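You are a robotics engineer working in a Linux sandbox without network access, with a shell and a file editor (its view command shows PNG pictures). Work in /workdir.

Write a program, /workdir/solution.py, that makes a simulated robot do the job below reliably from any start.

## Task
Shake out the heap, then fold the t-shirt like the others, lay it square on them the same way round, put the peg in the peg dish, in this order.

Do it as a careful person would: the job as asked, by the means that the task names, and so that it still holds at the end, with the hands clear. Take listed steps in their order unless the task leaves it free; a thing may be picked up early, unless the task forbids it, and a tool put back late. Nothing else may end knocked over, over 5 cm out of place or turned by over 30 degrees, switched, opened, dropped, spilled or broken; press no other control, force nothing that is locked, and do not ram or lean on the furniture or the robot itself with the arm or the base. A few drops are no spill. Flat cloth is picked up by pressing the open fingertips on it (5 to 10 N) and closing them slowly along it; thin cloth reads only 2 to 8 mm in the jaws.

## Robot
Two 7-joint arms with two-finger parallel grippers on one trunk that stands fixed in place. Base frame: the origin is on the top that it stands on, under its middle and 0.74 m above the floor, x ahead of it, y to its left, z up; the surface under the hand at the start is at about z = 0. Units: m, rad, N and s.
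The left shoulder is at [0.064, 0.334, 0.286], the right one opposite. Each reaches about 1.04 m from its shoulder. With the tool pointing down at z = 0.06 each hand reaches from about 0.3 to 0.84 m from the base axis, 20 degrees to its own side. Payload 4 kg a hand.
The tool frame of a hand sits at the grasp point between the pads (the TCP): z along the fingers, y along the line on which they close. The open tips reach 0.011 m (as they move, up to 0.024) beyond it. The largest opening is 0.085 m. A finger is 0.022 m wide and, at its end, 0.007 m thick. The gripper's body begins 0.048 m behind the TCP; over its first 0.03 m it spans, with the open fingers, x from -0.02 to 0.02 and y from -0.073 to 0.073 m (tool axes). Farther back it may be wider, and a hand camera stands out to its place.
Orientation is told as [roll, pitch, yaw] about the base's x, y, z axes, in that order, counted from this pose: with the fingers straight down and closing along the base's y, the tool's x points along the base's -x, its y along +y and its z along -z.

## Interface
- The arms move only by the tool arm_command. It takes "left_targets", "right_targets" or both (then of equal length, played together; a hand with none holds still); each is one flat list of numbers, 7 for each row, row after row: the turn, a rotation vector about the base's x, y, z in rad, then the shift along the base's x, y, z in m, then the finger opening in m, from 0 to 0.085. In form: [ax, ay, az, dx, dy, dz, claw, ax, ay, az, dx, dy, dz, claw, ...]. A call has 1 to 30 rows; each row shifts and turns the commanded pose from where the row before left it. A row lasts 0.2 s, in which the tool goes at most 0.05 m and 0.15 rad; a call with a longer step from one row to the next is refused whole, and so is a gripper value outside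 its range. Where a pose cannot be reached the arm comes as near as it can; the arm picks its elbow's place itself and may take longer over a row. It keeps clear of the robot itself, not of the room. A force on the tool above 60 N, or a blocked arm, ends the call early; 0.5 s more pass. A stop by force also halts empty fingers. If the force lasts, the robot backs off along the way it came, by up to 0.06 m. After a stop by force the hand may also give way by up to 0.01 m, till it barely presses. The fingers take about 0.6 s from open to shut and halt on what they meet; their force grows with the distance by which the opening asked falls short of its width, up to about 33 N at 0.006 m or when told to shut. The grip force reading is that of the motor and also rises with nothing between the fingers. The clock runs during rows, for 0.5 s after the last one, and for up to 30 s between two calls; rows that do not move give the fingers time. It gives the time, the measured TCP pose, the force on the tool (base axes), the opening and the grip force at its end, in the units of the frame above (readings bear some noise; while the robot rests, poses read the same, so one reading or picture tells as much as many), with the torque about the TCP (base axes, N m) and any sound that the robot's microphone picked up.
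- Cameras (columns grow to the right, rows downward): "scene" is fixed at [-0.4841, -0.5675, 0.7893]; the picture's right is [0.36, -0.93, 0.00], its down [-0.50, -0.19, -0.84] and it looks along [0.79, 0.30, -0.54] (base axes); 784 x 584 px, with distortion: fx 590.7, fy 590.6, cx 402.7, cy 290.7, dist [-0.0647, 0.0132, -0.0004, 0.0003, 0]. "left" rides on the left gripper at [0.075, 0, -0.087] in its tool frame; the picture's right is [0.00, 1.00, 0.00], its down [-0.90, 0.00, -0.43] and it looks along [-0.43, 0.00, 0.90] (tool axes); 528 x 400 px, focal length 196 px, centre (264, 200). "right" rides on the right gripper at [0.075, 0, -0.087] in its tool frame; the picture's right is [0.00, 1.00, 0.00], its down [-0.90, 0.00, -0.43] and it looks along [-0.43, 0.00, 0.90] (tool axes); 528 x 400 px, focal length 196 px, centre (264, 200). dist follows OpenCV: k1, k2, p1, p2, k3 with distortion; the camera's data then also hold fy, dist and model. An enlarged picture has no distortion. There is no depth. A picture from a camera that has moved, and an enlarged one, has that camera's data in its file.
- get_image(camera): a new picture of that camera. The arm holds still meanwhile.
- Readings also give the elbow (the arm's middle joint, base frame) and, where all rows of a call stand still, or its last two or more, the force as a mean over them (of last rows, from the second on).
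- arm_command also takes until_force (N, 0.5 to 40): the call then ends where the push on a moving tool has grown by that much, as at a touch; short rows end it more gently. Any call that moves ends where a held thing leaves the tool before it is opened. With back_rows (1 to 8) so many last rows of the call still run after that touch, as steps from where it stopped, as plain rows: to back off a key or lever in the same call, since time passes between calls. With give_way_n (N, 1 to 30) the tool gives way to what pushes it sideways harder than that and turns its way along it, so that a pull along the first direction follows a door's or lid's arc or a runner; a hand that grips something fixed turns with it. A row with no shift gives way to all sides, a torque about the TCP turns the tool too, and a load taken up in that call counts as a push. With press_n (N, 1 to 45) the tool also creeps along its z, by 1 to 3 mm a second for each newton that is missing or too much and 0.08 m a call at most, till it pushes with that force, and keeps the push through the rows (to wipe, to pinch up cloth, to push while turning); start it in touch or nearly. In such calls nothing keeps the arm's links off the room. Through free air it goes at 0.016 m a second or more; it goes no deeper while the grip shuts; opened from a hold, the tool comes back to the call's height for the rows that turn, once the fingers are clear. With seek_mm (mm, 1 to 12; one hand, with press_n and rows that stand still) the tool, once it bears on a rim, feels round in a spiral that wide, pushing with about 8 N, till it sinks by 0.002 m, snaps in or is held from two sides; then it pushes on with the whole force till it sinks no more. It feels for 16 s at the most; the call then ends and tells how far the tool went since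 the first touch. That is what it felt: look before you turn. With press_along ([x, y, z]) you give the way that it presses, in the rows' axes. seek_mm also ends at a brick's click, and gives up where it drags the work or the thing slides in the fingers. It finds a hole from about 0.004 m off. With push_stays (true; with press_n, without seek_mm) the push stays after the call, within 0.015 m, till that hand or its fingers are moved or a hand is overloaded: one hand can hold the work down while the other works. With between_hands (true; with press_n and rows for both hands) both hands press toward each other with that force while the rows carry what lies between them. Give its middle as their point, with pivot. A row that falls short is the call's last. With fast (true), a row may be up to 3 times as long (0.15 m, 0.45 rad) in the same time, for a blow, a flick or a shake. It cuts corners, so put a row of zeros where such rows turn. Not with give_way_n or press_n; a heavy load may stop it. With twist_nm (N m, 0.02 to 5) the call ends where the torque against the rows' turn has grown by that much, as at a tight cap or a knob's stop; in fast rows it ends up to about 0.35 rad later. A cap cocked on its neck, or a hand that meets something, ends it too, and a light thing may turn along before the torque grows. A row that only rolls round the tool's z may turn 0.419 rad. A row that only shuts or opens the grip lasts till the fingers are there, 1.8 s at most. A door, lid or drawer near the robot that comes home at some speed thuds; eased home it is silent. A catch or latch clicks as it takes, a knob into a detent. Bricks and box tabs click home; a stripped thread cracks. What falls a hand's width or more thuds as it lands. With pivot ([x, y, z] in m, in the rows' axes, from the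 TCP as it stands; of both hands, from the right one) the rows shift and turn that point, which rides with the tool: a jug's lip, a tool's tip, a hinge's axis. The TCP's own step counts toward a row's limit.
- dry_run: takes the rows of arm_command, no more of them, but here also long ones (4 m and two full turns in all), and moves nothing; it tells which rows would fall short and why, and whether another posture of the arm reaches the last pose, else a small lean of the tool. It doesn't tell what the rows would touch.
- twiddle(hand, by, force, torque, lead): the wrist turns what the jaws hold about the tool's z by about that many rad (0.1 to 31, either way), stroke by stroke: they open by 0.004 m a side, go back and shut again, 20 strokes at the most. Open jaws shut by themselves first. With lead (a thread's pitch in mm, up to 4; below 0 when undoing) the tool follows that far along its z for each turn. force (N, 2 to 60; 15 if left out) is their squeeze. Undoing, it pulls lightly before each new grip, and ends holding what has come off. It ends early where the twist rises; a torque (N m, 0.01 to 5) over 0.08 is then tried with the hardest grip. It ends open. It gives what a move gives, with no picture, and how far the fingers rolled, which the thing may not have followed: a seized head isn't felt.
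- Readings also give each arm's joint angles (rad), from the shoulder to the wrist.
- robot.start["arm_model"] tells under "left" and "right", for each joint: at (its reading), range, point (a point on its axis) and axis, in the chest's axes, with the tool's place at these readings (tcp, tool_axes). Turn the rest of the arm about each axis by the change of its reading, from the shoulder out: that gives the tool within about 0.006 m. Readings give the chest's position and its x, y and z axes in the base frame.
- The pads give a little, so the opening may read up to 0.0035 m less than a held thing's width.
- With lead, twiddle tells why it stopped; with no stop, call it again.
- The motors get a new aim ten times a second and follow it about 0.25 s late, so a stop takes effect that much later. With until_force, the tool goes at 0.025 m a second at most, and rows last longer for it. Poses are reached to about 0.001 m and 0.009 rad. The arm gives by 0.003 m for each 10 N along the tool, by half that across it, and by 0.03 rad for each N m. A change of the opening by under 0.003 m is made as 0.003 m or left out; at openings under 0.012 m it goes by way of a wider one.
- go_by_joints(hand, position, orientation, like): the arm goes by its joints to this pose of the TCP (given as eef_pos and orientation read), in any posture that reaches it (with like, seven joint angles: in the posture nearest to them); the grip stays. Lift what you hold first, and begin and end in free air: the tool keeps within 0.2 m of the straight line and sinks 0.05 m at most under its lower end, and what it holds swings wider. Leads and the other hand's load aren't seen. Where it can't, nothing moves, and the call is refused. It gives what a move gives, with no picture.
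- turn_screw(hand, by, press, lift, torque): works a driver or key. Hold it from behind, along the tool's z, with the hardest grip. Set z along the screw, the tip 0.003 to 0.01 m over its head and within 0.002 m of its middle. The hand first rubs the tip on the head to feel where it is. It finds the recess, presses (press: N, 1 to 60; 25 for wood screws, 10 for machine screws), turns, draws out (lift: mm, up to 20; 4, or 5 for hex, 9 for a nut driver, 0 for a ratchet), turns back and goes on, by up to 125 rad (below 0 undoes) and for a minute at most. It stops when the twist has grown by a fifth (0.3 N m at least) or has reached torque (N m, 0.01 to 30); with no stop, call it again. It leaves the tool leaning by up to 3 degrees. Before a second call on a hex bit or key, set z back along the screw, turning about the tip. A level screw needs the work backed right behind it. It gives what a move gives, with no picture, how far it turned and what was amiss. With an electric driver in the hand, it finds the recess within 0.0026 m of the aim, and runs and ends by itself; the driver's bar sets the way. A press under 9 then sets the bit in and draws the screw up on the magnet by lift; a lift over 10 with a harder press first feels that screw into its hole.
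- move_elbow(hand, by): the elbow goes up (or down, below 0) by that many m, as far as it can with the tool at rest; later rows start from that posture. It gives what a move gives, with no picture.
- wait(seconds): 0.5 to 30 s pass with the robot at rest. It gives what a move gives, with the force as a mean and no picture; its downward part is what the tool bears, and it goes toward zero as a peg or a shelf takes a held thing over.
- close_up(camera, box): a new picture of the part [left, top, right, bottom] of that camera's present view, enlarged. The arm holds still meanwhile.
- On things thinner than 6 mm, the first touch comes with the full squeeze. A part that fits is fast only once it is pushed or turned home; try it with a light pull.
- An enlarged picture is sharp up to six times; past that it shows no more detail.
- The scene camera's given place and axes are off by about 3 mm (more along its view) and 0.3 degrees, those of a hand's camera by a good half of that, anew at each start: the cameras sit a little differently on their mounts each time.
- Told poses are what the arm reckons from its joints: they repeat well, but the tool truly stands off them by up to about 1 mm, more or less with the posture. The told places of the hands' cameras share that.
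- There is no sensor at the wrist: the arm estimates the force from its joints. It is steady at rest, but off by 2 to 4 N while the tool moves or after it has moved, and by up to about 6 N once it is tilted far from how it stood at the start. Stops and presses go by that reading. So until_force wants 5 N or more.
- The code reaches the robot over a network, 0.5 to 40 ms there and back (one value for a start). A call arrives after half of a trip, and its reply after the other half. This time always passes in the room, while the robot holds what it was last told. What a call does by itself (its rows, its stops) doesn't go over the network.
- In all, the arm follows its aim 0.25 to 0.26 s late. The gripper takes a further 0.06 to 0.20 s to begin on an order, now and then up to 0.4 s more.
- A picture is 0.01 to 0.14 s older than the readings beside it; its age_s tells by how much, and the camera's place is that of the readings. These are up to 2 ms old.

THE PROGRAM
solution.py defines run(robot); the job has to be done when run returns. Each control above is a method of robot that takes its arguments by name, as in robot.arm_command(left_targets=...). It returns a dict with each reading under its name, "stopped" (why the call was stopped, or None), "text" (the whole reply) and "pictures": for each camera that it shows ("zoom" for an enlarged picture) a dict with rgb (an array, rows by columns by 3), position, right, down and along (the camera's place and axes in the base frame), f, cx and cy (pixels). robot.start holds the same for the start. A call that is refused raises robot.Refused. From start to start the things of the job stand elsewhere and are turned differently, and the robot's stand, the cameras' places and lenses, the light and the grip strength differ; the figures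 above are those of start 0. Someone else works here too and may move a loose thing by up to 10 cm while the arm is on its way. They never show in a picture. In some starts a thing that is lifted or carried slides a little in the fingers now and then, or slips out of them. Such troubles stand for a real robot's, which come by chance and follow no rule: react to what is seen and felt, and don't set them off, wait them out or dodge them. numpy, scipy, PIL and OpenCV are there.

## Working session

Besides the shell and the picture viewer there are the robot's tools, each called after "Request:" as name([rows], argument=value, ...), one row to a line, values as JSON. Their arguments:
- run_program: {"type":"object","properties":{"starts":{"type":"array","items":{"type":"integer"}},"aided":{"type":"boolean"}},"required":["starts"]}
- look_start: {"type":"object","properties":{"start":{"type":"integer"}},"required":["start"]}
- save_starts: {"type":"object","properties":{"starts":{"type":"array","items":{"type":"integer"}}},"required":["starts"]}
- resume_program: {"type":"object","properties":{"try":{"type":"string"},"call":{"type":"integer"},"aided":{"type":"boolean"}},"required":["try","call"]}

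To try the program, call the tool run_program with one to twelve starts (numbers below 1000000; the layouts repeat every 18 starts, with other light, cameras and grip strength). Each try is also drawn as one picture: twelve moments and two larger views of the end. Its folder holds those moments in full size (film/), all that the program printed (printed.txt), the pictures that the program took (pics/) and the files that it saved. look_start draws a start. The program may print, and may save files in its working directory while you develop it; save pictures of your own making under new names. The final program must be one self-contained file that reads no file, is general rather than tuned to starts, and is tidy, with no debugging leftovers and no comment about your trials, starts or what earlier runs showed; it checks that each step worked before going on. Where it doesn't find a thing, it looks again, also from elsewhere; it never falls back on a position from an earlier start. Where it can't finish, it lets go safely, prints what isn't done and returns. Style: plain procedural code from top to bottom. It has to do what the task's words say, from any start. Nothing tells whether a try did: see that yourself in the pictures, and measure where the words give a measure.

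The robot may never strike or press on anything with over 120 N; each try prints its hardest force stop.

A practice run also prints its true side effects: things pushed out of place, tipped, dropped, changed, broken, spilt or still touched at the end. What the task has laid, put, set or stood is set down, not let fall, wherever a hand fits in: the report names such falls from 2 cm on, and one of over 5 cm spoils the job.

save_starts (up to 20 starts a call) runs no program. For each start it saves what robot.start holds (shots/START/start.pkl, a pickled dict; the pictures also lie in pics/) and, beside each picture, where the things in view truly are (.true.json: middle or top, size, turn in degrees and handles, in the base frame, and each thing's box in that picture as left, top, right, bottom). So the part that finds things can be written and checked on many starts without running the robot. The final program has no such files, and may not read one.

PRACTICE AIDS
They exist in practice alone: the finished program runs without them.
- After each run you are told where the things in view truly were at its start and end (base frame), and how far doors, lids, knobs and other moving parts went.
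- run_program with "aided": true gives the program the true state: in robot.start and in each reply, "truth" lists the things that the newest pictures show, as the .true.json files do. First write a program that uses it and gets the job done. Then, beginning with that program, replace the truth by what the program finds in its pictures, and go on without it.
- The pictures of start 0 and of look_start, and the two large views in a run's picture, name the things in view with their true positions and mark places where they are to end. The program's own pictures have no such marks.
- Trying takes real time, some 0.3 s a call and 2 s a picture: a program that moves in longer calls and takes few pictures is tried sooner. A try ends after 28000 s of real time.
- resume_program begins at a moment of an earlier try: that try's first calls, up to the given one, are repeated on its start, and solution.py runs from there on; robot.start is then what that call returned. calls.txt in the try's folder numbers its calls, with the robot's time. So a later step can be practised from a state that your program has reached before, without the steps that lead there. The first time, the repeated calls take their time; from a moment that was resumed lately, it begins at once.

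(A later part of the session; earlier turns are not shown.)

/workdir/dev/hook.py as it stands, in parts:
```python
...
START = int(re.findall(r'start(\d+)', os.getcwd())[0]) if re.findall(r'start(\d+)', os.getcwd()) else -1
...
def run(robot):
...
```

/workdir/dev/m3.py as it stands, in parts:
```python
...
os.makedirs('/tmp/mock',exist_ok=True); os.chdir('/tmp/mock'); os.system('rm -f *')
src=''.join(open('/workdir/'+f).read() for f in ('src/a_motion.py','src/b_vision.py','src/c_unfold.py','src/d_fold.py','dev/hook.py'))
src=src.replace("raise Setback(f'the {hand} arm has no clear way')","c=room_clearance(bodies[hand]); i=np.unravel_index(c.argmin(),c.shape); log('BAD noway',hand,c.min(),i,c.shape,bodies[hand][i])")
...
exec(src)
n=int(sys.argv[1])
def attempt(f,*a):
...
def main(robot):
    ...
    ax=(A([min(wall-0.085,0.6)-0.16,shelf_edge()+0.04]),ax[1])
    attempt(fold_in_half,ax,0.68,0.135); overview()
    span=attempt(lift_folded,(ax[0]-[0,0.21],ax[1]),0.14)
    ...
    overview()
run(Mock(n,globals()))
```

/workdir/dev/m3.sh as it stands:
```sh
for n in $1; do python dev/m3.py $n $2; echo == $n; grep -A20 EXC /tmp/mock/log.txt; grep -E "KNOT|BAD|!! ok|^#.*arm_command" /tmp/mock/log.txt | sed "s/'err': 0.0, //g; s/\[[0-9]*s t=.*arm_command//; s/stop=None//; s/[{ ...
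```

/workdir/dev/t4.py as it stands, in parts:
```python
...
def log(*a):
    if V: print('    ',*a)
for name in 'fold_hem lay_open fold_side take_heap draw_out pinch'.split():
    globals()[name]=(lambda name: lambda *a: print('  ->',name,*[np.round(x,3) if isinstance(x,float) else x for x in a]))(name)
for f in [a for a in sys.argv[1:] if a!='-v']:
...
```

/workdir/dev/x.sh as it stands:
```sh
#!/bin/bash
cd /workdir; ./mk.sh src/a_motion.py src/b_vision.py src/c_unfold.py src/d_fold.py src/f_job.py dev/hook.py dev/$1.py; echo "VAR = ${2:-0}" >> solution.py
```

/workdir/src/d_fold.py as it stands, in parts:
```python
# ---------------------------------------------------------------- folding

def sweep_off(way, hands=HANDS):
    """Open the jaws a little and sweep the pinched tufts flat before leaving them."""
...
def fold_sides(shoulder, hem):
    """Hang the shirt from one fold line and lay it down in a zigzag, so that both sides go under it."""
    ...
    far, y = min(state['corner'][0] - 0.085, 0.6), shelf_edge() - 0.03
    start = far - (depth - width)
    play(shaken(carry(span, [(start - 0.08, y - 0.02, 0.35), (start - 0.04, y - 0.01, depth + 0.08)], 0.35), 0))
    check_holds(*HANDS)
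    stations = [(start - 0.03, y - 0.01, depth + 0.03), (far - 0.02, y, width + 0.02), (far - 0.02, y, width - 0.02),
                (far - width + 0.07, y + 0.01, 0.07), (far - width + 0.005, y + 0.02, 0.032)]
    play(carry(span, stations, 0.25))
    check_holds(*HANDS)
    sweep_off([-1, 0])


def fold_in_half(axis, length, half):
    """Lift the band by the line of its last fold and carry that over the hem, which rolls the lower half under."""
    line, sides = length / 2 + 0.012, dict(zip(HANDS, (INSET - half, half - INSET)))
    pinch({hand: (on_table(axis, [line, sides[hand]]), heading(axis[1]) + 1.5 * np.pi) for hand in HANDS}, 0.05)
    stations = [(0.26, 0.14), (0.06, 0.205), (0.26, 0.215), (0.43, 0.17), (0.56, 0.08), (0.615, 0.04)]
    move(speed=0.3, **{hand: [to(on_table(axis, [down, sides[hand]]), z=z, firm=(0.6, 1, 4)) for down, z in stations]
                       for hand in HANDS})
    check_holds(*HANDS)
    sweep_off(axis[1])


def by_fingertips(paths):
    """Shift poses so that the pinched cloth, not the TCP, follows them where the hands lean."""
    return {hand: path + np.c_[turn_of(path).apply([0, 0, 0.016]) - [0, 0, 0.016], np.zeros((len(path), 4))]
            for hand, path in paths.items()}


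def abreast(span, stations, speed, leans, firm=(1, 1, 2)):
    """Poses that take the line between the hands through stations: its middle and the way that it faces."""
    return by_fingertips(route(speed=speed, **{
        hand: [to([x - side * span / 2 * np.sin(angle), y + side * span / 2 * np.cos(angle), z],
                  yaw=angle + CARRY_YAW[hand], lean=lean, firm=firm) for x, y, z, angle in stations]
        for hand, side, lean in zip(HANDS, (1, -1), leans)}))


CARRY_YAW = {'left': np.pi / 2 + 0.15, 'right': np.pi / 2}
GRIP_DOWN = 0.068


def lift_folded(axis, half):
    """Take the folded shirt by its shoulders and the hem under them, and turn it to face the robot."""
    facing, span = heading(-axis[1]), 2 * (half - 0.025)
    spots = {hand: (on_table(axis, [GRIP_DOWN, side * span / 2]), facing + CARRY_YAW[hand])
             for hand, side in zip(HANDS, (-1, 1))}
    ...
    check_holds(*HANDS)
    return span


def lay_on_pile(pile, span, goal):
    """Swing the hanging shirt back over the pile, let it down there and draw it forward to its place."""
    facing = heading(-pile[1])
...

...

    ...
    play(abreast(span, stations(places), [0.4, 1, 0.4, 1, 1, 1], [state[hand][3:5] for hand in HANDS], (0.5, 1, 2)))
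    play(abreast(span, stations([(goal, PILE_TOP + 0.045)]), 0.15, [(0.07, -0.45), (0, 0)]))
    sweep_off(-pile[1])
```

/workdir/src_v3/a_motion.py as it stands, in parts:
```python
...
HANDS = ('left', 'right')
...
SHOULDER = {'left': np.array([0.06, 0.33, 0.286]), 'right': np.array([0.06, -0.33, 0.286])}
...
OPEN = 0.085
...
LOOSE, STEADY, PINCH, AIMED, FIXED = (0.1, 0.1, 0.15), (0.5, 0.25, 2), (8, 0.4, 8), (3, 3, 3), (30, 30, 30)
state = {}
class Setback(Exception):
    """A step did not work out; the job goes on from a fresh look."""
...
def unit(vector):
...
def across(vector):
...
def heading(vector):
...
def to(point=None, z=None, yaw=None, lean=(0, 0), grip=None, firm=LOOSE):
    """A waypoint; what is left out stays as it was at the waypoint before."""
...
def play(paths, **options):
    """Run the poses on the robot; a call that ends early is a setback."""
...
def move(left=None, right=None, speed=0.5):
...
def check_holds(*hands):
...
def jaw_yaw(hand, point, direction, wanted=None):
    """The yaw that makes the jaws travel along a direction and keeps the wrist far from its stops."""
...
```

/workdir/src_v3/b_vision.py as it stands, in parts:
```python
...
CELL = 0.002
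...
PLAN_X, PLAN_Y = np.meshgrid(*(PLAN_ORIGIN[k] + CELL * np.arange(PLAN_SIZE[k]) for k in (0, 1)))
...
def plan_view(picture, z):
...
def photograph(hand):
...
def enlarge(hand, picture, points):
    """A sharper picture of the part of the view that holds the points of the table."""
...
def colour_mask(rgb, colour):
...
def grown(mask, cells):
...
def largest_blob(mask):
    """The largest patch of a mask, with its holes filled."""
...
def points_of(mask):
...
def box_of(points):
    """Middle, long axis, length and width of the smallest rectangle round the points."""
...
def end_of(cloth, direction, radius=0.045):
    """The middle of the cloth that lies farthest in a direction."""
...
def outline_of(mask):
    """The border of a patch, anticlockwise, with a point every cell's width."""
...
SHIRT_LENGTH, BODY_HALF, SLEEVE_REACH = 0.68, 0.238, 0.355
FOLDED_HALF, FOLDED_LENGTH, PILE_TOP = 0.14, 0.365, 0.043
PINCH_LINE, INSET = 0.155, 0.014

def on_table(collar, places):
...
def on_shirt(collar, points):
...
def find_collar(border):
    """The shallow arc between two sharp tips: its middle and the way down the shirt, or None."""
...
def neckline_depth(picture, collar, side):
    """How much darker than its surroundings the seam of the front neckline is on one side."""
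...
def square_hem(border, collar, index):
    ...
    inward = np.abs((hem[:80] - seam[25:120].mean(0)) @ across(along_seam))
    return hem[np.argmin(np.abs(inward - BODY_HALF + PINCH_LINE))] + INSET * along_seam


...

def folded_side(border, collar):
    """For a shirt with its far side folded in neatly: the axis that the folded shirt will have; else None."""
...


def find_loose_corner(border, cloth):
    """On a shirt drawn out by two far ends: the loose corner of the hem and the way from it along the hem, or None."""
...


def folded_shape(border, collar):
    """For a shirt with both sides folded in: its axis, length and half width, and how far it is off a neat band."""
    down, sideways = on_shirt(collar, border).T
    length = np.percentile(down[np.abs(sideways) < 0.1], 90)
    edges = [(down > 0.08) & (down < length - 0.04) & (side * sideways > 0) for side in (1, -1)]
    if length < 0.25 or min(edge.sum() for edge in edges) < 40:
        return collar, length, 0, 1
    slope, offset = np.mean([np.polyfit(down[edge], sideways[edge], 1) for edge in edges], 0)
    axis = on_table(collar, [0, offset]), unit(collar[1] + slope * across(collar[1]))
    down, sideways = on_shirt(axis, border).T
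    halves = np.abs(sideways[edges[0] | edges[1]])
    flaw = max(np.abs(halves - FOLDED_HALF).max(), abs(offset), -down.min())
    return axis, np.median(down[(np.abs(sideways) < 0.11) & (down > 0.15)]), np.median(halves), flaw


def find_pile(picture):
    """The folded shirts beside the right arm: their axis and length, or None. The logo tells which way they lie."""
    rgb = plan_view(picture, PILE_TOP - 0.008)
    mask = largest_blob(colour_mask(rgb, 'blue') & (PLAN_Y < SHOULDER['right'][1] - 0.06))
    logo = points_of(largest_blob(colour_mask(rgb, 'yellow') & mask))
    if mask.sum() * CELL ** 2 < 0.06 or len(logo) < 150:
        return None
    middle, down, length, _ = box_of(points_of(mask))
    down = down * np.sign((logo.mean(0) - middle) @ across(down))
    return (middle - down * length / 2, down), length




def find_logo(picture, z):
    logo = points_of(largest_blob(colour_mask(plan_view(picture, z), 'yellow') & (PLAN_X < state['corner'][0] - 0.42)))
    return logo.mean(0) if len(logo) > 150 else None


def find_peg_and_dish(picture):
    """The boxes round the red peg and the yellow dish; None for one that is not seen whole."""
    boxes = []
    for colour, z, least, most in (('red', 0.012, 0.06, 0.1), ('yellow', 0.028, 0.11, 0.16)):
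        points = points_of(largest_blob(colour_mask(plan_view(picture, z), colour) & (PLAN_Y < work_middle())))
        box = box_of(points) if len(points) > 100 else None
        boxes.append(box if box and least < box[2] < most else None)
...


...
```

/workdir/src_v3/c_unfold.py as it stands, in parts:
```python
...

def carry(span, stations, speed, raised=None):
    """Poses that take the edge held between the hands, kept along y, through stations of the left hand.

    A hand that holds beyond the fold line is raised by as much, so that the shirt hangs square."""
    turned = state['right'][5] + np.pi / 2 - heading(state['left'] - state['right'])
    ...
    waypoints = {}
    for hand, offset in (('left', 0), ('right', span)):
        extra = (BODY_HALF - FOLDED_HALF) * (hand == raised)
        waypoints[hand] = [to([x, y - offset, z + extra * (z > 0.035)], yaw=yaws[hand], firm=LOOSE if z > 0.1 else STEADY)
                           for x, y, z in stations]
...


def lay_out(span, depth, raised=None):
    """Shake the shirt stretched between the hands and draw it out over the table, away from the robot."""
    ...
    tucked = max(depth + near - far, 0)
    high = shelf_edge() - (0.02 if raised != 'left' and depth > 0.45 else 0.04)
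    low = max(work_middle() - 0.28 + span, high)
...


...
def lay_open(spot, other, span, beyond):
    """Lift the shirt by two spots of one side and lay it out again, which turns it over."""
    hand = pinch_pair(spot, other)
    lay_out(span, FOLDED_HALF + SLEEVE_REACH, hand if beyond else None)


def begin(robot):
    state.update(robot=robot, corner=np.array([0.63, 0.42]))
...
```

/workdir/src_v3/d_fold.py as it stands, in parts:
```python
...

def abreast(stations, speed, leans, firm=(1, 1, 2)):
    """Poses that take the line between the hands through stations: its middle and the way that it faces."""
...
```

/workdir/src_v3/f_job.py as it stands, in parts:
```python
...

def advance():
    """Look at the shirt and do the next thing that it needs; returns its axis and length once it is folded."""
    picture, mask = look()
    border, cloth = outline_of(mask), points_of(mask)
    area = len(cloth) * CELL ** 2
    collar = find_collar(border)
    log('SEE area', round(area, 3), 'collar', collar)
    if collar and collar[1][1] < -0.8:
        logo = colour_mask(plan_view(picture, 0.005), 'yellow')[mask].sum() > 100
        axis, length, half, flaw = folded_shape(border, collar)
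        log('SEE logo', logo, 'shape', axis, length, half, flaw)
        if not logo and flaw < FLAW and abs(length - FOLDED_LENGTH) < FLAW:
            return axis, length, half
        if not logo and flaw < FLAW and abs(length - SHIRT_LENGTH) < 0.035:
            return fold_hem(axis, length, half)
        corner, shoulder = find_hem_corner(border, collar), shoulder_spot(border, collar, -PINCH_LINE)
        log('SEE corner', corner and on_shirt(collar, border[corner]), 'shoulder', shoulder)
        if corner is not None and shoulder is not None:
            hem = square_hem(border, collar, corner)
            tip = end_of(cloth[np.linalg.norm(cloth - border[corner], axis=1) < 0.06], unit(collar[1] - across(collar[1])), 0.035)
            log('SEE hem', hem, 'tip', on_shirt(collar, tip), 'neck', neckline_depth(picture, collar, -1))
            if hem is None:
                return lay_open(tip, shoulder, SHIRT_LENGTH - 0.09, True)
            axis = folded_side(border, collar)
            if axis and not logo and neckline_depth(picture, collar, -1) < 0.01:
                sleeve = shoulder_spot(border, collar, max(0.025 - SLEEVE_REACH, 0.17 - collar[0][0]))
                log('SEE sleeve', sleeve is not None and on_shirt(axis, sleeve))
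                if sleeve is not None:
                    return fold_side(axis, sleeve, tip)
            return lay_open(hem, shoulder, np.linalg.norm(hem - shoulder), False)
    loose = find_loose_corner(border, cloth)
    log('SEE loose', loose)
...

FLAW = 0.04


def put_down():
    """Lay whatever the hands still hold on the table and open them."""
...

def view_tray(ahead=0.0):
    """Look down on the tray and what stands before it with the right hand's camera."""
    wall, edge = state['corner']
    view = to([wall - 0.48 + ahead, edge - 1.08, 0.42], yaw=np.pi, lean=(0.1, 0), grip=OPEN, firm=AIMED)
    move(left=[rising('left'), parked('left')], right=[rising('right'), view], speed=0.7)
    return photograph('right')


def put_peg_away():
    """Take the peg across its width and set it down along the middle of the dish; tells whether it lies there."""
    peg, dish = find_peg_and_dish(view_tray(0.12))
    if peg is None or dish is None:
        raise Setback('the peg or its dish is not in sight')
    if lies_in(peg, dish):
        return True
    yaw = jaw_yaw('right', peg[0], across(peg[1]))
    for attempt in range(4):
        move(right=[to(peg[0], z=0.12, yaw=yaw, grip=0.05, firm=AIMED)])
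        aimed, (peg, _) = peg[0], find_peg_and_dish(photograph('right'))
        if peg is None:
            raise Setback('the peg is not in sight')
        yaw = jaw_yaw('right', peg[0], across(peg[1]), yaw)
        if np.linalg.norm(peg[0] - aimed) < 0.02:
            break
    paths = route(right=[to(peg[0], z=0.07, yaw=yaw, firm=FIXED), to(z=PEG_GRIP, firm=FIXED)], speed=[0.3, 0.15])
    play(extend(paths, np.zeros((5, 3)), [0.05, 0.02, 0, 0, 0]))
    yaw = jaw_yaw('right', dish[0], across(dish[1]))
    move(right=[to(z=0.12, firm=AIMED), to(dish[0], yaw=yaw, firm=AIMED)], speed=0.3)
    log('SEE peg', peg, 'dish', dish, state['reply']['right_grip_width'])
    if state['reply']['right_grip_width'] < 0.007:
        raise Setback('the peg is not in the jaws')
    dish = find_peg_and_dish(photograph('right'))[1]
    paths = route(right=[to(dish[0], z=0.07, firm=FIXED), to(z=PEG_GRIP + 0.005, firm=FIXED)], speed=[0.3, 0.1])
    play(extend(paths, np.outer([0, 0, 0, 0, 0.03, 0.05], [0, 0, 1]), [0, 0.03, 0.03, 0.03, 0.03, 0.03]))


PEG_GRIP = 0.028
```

```bash
cd /workdir; python - <<'EOF'
s=open('src/c_unfold.py').read()
s=s.replace('''def carry(span, stations, speed, raised=None):
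    """Poses that take the edge held between the hands, kept along y, through stations of the left hand.

    A hand that holds beyond the fold line is raised by as much, so that the shirt hangs square."""''','''def carry(span, stations, speed, raised=(0, 0)):
    """Poses that take the edge held between the hands, kept along y, through stations of the left hand.

    Off the table, each hand may be raised by its own amount."""''')
s=s.replace('''    for hand, offset in (('left', 0), ('right', span)):
        extra = (BODY_HALF - FOLDED_HALF) * (hand == raised)
''','''    for hand, offset, extra in zip(HANDS, (0, span), raised):
''')
s=s.replace("def lay_out(span, depth, raised=None):","def lay_out(span, depth, raised=(0, 0)):")
s=s.replace("(0.02 if raised != 'left' and depth > 0.45 else 0.04)","(0.02 if not raised[0] and depth > 0.45 else 0.04)")
s=s.replace('''    """Lift the shirt by two spots of one side and lay it out again, which turns it over."""
    hand = pinch_pair(spot, other)
    lay_out(span, FOLDED_HALF + SLEEVE_REACH, hand if beyond else None)''','''    """Lift the shirt by two spots of one side and lay it out again, which turns it over.

    If the first spot lies beyond the fold line, its hand is raised by as much, so that the shirt hangs square."""
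    first = pinch_pair(spot, other)
    raised = [(BODY_HALF - FOLDED_HALF) * (beyond and hand == first) for hand in HANDS]
    lay_out(span, FOLDED_HALF + SLEEVE_REACH, raised)''')
open('src/c_unfold.py','w').write(s)

s=open('src/b_vision.py').read()
a=s.index("def folded_side("); b=s.index("def find_loose_corner")
s=s[:a]+s[b:]
s=s.replace("PINCH_LINE, INSET = 0.155, 0.014","SHOULDER_LINE, HEM_LINE, INSET = 0.158, 0.148, 0.014").replace("BODY_HALF + PINCH_LINE","BODY_HALF + HEM_LINE")
s=s.replace("FOLDED_LENGTH, PILE_TOP = 0.14, 0.365, 0.043","FOLDED_LENGTH, PILE_TOP = 0.14, 0.36, 0.043")
a=s.index("def folded_shape("); b=s.index("def find_peg_and_dish")
s=s[:a]+'''def folded_shape(border, collar):
    """For a shirt with both sides folded in: its axis and length, and how far it is off a neat band."""
    down, sideways = on_shirt(collar, border).T
    length = np.percentile(down[np.abs(sideways) < 0.1], 90)
    edges = [(down > 0.08) & (down < length - 0.04) & (side * sideways > 0) for side in (1, -1)]
    if length < 0.25 or min(edge.sum() for edge in edges) < 40:
        return collar, length, 1
    slope, offset = np.mean([np.polyfit(down[edge], sideways[edge], 1) for edge in edges], 0)
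    axis = on_table(collar, [0, offset]), unit(collar[1] + slope * across(collar[1]))
    down, sideways = on_shirt(axis, border).T
    flaw = max(np.abs(np.abs(sideways[edges[0] | edges[1]]) - FOLDED_HALF).max(), abs(offset), -down.min())
    return axis, np.median(down[(np.abs(sideways) < 0.11) & (down > 0.15)]), flaw


def edges_at(axis, border, down):
    """How far sideways the two edges of a folded shirt lie, so far down from its collar."""
    places = on_shirt(axis, border)
    sideways = places[np.abs(places[:, 0] - down) < 0.015, 1]
    return np.array([sideways.min(), sideways.max()])


def stack_mask(picture, z):
    """The patch of cloth on the tray."""
    return largest_blob(colour_mask(plan_view(picture, z), 'blue') & (PLAN_Y < SHOULDER['right'][1] - 0.04))


def find_logo(picture, z, mask):
    logo = points_of(largest_blob(colour_mask(plan_view(picture, z), 'yellow') & grown(mask, 8)))
    return logo.mean(0) if len(logo) > 150 else None


def find_pile(picture):
    """The folded shirts beside the right arm: their axis and length. The logo tells which way they lie."""
    mask = stack_mask(picture, PILE_TOP - 0.008)
    logo = find_logo(picture, PILE_TOP, mask)
    if mask.sum() * CELL ** 2 < 0.06 or logo is None:
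        raise Setback('the pile is not in sight')
    middle, down, length, _ = box_of(points_of(mask))
    down = down * np.sign((logo - middle) @ across(down))
    return (middle - down * length / 2, down), length


'''+s[b:]
open('src/b_vision.py','w').write(s)

s=open('src/d_fold.py').read()
a=s.index("    start = far - (depth - width)"); b=s.index("def by_fingertips")
s=s[:a]+'''    start = far - (depth - width)
    raised, early = [((0, -0.035), 0), ((0.025, -0.035), 0), ((0.02, -0.035), 0.1)][START % 3]
    play(shaken(carry(span, [(start - 0.08 - early, y - 0.02, 0.35), (start - 0.04 - early, y - 0.01, depth + 0.08)], 0.35), 0))
    check_holds(*HANDS)
    stations = [(start - 0.03 - early, y - 0.01, depth + 0.03), (start + 0.065, y - 0.005, depth - 0.065),
                (far - 0.02, y, width + 0.02), (far - 0.02, y, width - 0.01)]
    play(carry(span, stations, 0.25, raised))
    stations = [(far - 0.15, y, 0.205), (far - 0.24, y + 0.01, 0.105), (far - width + 0.005, y + 0.02, 0.032)]
    play(carry(span, stations, 0.25))
    check_holds(*HANDS)
    sweep_off([-1, 0])


def fold_in_half(axis, length, border):
    """Lift the band by the line of its last fold and carry that over the hem, which rolls the lower half under."""
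    line = length / 2 + 0.014
    sides = dict(zip(HANDS, edges_at(axis, border, line) + [INSET, -INSET]))
    pinch({hand: (on_table(axis, [line, sides[hand]]), heading(axis[1]) + 1.5 * np.pi) for hand in HANDS}, 0.05)
    stations = [(0.26, 0.14), (0.06, 0.205), (0.26, 0.215), (0.43, 0.17), (0.56, 0.08), (0.615, 0.04)]
    move(speed=0.3, **{hand: [to(on_table(axis, [down, sides[hand]]), z=z, firm=(0.6, 1, 4)) for down, z in stations]
                       for hand in HANDS})
    check_holds(*HANDS)
    sweep_off(axis[1])


'''+s[b:]
s=s.replace('''CARRY_YAW = {'left': np.pi / 2 + 0.15, 'right': np.pi / 2}
GRIP_DOWN = 0.068


''','')
s=s.replace('''# ---------------------------------------------------------------- folding
''','''# ---------------------------------------------------------------- folding and stacking

CARRY_YAW = {'left': np.pi / 2 + 0.15, 'right': np.pi / 2}
GRIP_DOWN, GRIP_SPAN = 0.068, 0.228

''')
s=s.replace("def abreast(span, stations,","def abreast(stations,").replace("x - side * span / 2 * np.sin(angle), y + side * span / 2 * np.cos(angle), z]","x - side * np.sin(angle), y + side * np.cos(angle), z]").replace("zip(HANDS, (1, -1), leans)","zip(HANDS, (GRIP_SPAN / 2, -GRIP_SPAN / 2), leans)")
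s=s.replace("abreast(span, ","abreast(").replace("def lift_folded(axis, half):","def lift_folded(axis):").replace("    facing, span = heading(-axis[1]), 2 * (half - 0.025)\n","    facing = heading(-axis[1])\n").replace("side * span / 2]), facing","side * GRIP_SPAN / 2]), facing").replace("    return span\n","")
s=s.replace("def lay_on_pile(pile, span, goal):","def lay_on_pile(pile):").replace("let it down there and draw it forward to its place.","let it down there and draw it forward, past its place.")
s=s.replace("stations([(goal, PILE_TOP + 0.045)])","stations([(0.02, PILE_TOP + 0.052)])")
s+='''

def drag_on_pile(point, shift):
    """Pinch the edge of the shirt that lies on the pile and draw the shirt along by it."""
    way = unit(shift)
    pinch({'right': (point, jaw_yaw('right', point, way, 2.2))}, 0.05, PILE_TOP + 0.002)
    move(right=[to(z=state['right'][2] + 0.008, lean=None, firm=PINCH), to(point + shift, lean=None, firm=(2, 1, 4))], speed=0.1)
    sweep_off(way, ['right'])
'''
open('src/d_fold.py','w').write(s)

s=open('src/f_job.py').read()
a=s.index("def advance():"); b=s.index("    loose = find_loose_corner")
s=s[:a]+'''def advance():
    """Look at the shirt and do the next thing that it needs. Once it is folded, returns its axis, length and logo."""
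    picture, mask = look()
    border, cloth = outline_of(mask), points_of(mask)
    area = len(cloth) * CELL ** 2
    collar = find_collar(border)
    log('SEE area', round(area, 3), 'collar', collar)
    if collar and collar[1][1] < -0.8:
        logo = find_logo(picture, 0.022, mask)
        axis, length, flaw = folded_shape(border, collar)
        log('SEE logo', logo is not None and on_shirt(axis, logo), 'shape', axis, length, flaw)
        if logo is not None and flaw < FLAW and abs(length - FOLDED_LENGTH) < FLAW:
            return axis, length, on_shirt(axis, logo)
        if logo is not None and flaw < FLAW and abs(length - SHIRT_LENGTH) < FLAW:
            log('SEE band', [edges_at(axis, border, a) for a in (0.07, 0.2, 0.35, 0.5, 0.63)], on_shirt(axis, collar[0]))
            return fold_in_half(axis, length, border)
        corner, shoulder = find_hem_corner(border, collar), shoulder_spot(border, collar, -SHOULDER_LINE)
        log('SEE corner', corner and on_shirt(collar, border[corner]), 'shoulder', shoulder)
        if shoulder is None and flaw < 0.08:
            shoulder = shoulder_spot(border, collar, -0.1)
        if corner is not None and shoulder is not None:
            hem = square_hem(border, collar, corner) if flaw > 0.08 else None
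            log('SEE hem', hem, 'neck', neckline_depth(picture, collar, -1))
            if hem is None:
                near = cloth[np.linalg.norm(cloth - border[corner], axis=1) < 0.06]
                tip = end_of(near, unit(collar[1] - across(collar[1])), 0.035)
                return lay_open(tip, shoulder, SHIRT_LENGTH - 0.09, flaw > 0.08)
            if logo is not None or neckline_depth(picture, collar, -1) > 0.01:
                return fold_sides(shoulder, hem)
            return lay_open(hem, shoulder, np.linalg.norm(hem - shoulder), False)
'''+s[b:]
s=s.replace("FLAW = 0.04\n\n\n","").replace("\n\nPEG_GRIP = 0.028\n","")
s=s.replace('''the job

''','''the job

FLAW, PEG_GRIP = 0.035, 0.028


''',1)
a=s.index("def view_tray("); b=s.index("def put_peg_away")
s=s[:a]+'''def view_tray(ahead=0.0):
    """Look down on the tray, or on what stands ahead of it, with the right hand's camera."""
    wall, edge = state['corner']
    view = to([wall - 0.62 + ahead, edge - 1.08, 0.42], yaw=np.pi, lean=(0.1, 0), grip=OPEN, firm=AIMED)
    move(left=[rising('left'), parked('left')], right=[rising('right'), view], speed=0.7)
    return photograph('right')


def square_on_pile(pile, pile_length, length, logo):
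    """Draw the shirt back to its place, which rolls its collar out; tells whether it lies square on the pile."""
    front = (pile_length - length) / 2
    for attempt in range(4):
        picture = view_tray()
        mask = stack_mask(picture, PILE_TOP + 0.01)
        seen = find_logo(picture, PILE_TOP + 0.022, mask)
        enlarge('right', picture, points_of(mask))
        if seen is None:
            return False
        off = on_shirt(pile, seen) - logo - [front, 0]
        down, sideways = on_shirt(pile, outline_of(mask)).T
        beyond = max(np.abs(sideways).max() - FOLDED_HALF, down.max() - pile_length, -down.min())
        log('SEE placed', off, 'extent', down.min(), down.max() - pile_length, sideways.min(), sideways.max())
        if np.abs(off).max() < 0.014 and beyond < 0.025:
            return True
        if np.abs(sideways).max() > FOLDED_HALF + 0.07 or np.abs(off).max() < 0.008:
            return False
        if abs(off[0]) > abs(off[1]):
            spot = np.array([front + (length - 0.015 if off[0] < 0 else 0.04) + off[0], off[1]])
            if off[0] < 0:
                spot[1] = edges_at(pile, outline_of(mask), spot[0] - 0.03).sum()
            shift = np.array([-off[0] - 0.005 * np.sign(-off[0]), -spot[1]])
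        else:
            spot, shift = off + [pile_length / 2, (0.02 - FOLDED_HALF) * np.sign(off[1])], -off
        log('SEE drag', spot, shift)
        drag_on_pile(on_table(pile, spot), on_table(pile, shift) - pile[0])
    return False


def take_off_pile():
    """Bring a shirt that lies badly on the pile back to the table."""
    cloth = points_of(stack_mask(view_tray(), PILE_TOP))
    if len(cloth) < 1000:
        raise Setback('the pile is not in sight')
    pinch({'right': (cloth.mean(0), 2.2)}, 0.07, PILE_TOP)
    move(right=[to(z=0.3), to(cloth.mean(0) + [0.1, 0], z=0.65)], speed=0.3)
    put_down()


def stack_shirt():
    """One step toward the folded shirt on the pile; tells whether it is there."""
    if not advance():
        return False
    pile, pile_length = find_pile(view_tray())
    log('PILE', pile, pile_length)
    folded = advance()
    if not folded:
        return False
    lift_folded(folded[0])
    lay_on_pile(pile)
    if square_on_pile(pile, pile_length, *folded[1:]):
        return True
    raise Stop()
    take_off_pile()


'''+s[b:]
s=s.replace("view_tray(0.12)","view_tray(0.26)")
open('src/f_job.py','w').write(s)
EOF
cat > dev/main2.py <<'EOF'
class Stop(Exception): pass
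def main(robot):
    begin(robot)
    for step in range(12):
        try:
            if stack_shirt(): log('STACKED'); break
        except Stop: log('NOT SQUARE'); break
        except (Setback, robot.Refused) as e:
            log('SETBACK', e)
            put_down()
        if state['reply']['t'] > 215: look(); return
    for k in range(3):
        try:
            if put_peg_away(): log('PEG DONE'); break
        except Setback as e: log('SETBACK', e)
EOF
python - <<'EOF'
s=open('/workdir/dev/m3.py').read()
a=s.index("    attempt(fold_in_half"); b=s.index("run(Mock")
s=s[:a]+'''    border=on_table(ax,[[a,b] for a in np.arange(0,0.7,0.01) for b in (-0.135,0.135)])
    attempt(fold_in_half,ax,0.68,border); overview()
    attempt(lift_folded,(ax[0]-[0,0.28],ax[1]))
    pile=(A([wall-0.385,edge-1.085+(0.02 if n in(5,) else 0)]),A([-1.0,0]))
    attempt(lay_on_pile,pile); view_tray()
    attempt(drag_on_pile,on_table(pile,[0.27,0]),A([-0.075,0])); view_tray()
    attempt(drag_on_pile,on_table(pile,[0.18,-0.12]),A([0,0.02])); view_tray(); view_tray(0.26)
'''+s[b:]
s=s.replace("'src/d_fold.py',","'src/d_fold.py','src/f_job.py',").replace("n=int(sys.argv[1])","n=START=int(sys.argv[1])")
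open('/workdir/dev/m3.py','w').write(s)
EOF
for n in 0 1 2 5 6 9 10 12 14 16; do bash dev/m3.sh $n xxx "BAD|==|room 0.0[01]"; done; sed -i "s/'fold_hem lay_open fold_side /'fold_in_half lay_open fold_sides /" dev/t4.py; sed -i "s/\*\[np.round(x,3) if isinstance(x,float) else x for x in a\]/*[np.round(x,3) if isinstance(x,float) else x for x in a if len(str(x))<90]/" dev/t4.py; python dev/t4.py runs/010_start2*/p*z.pkl runs/02[012]*/p*look*z.pkl | cut -c1-150
```

```text
== 0
== 1
== 2
== 5
== 6
== 9
== 10
== 12
== 14
== 16
#1 begin rows=8 !! ok dt=2.1 arm=0.354 left room 0.018, j6 1.588, lim 0.382, right room 0.179, j6 1.246, lim 0.535
010_start20/p004_look_rightz  -> take_heap
  -> draw_out right 0.58
010_start20/p024_look_rightz  -> lay_open [0.66  0.337] [ 0.401 -0.207] 0.592 True
010_start20/p032_look_rightz  -> lay_open [ 0.431 -0.382] [0.383 0.219] 0.603 False
010_start20/p045_look_rightz  -> pinch {'right': (array([ 0.551, -0.242]), np.float64(3.3194709623226117))}
  -> draw_out right 0.78
010_start20/p064_look_rightz  -> lay_open [0.657 0.333] [ 0.411 -0.211] 0.587 True
010_start23/p004_look_rightz  -> take_heap
  -> draw_out right 0.58
010_start23/p024_look_rightz  -> lay_open [0.662 0.341] [ 0.429 -0.218] 0.596 True
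010_start23/p032_look_rightz  -> lay_open [ 0.413 -0.398] [0.373 0.215] 0.614 False
010_start23/p040_look_rightz  -> fold_sides [0.381 0.22 ] [ 0.413 -0.392]
010_start23/p048_look_rightz  -> fold_in_half (array([0.439, 0.268]), array([ 0.015, -1.   ])) 0.683
010_start23/p056_look_rightz  -> lay_open [ 0.511 -0.405] [0.4   0.201] 0.616 False
010_start23/p064_look_rightz  -> fold_sides [0.394 0.226] [ 0.4   -0.382]
010_start23/p072_look_rightz  -> lay_open [ 0.409 -0.382] [0.399 0.232] 0.614 False
010_start25/p004_look_rightz  -> take_heap
  -> draw_out right 0.58
010_start25/p024_look_rightz  -> lay_open [0.683 0.281] [ 0.414 -0.26 ] 0.594 True
010_start25/p032_look_rightz  -> lay_open [ 0.44  -0.464] [0.354 0.151] 0.621 False
010_start25/p040_look_rightz  -> fold_sides [0.389 0.183] [ 0.403 -0.432]
010_start25/p048_look_rightz  -> lay_open [ 0.399 -0.426] [0.401 0.191] 0.617 False
010_start25/p056_look_rightz  -> fold_sides [0.394 0.181] [ 0.389 -0.434]
010_start25/p064_look_rightz  -> fold_in_half (array([0.432, 0.217]), array([ 0.029, -1.   ])) 0.684
010_start27/p004_look_rightz  -> take_heap
  -> draw_out right 0.58
010_start27/p024_look_rightz  -> pinch {'right': (array([ 0.567, -0.435]), np.float64(2.938100535878785))}
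  -> draw_out right 0.78
010_start27/p037_look_rightz  -> lay_open [0.569 0.278] [ 0.376 -0.303] 0.6 True
010_start27/p045_look_rightz  -> pinch {'right': (array([ 0.36 , -0.556]), np.float64(2.4959833090181736))}
  -> draw_out right 0.78
010_start27/p056_look_rightz  -> pinch {'right': (array([ 0.343, -0.269]), np.float64(3.3536007302549735))}
  -> draw_out right 0.78
010_start27/p067_look_rightz  -> take_heap
  -> draw_out right 0.58
020_start23/p062_look_rightz  -> folded ((array([ 0.44 , -0.008]), array([ 0.041, -0.999])), np.float64(0.3634355549519592), array([0.203, 0.089]))
021_start23/p058_look_rightz  -> folded ((array([0.436, 0.041]), array([ 0.063, -0.998])), np.float64(0.3600185780189947), array([0.203, 0.084]))
022_start23/p058_look_rightz  -> folded ((array([ 0.436, -0.019]), array([ 0.055, -0.998])), np.float64(0.3573590212552956), array([0.201, 0.089]))
```

```bash
cd /workdir; bash dev/m3.sh 12 xxx "drag|view_tray|fold_sides rows" | cut -c1-140; bash dev/x.sh main2; python -c "import ast;ast.parse(open('solution.py').read())"
```

```text
== 12
#7 attempt>fold_sides rows=15 !! ok dt=3.6 arm=0.247 left room 0.052, j6 0.579, lim 0.121, right room 0.107, j6 0.466, lim 0.136
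#8 attempt>fold_sides rows=15 !! ok dt=3.5 arm=0.233 left room 0.028, j6 0.853, lim 0.099, right room 0.062, j6 1.324, lim 0.239
#9 attempt>fold_sides rows=8 !! ok dt=2.1 arm=0.414 left room 0.036, j6 0.763, lim 0.455, right room 0.076, j6 0.862, lim 0.405
#26 view_tray rows=6 !! ok dt=2.3 arm=0.193 left room 0.089, j6 0.799, lim 0.151, right room 0.052, j6 0.936, lim 0.383
#28 attempt>drag_on_pile>pinch rows=12 !! ok dt=2.9 arm=0.395 right room 0.133, j6 0.678, lim 0.416
#29 attempt>drag_on_pile>pinch rows=8 !! ok dt=2.1 arm=0.429 right room 0.133, j6 0.678, lim 0.459
#30 attempt>drag_on_pile rows=5 !! ok dt=1.5 arm=0.428 right room 0.14, j6 0.699, lim 0.464
#31 attempt>drag_on_pile>sweep_off rows=6 !! ok dt=1.7 arm=0.427 right room 0.146, j6 0.733, lim 0.529
#32 view_tray rows=6 !! ok dt=1.7 arm=0.392 left room 0.089, j6 1.888, lim 0.151, right room 0.156, j6 0.917, lim 0.386
#34 attempt>drag_on_pile>pinch rows=8 !! ok dt=2.6 arm=0.389 right room 0.105, j6 0.824, lim 0.135
#35 attempt>drag_on_pile>pinch rows=8 !! ok dt=2.1 arm=0.431 right room 0.105, j6 0.824, lim 0.135
#36 attempt>drag_on_pile rows=2 !! ok dt=0.9 arm=0.431 right room 0.111, j6 0.856, lim 0.14
#37 attempt>drag_on_pile>sweep_off rows=6 !! ok dt=1.7 arm=0.431 right room 0.108, j6 0.905, lim 0.141
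#38 view_tray rows=5 !! ok dt=2.1 arm=0.378 left room 0.089, j6 1.887, lim 0.152, right room 0.156, j6 1.104, lim 0.167
#40 view_tray rows=3 !! ok dt=1.2 arm=0.397 left room 0.089, j6 1.887, lim 0.153, right room 0.2, j6 1.586, lim 0.37
```

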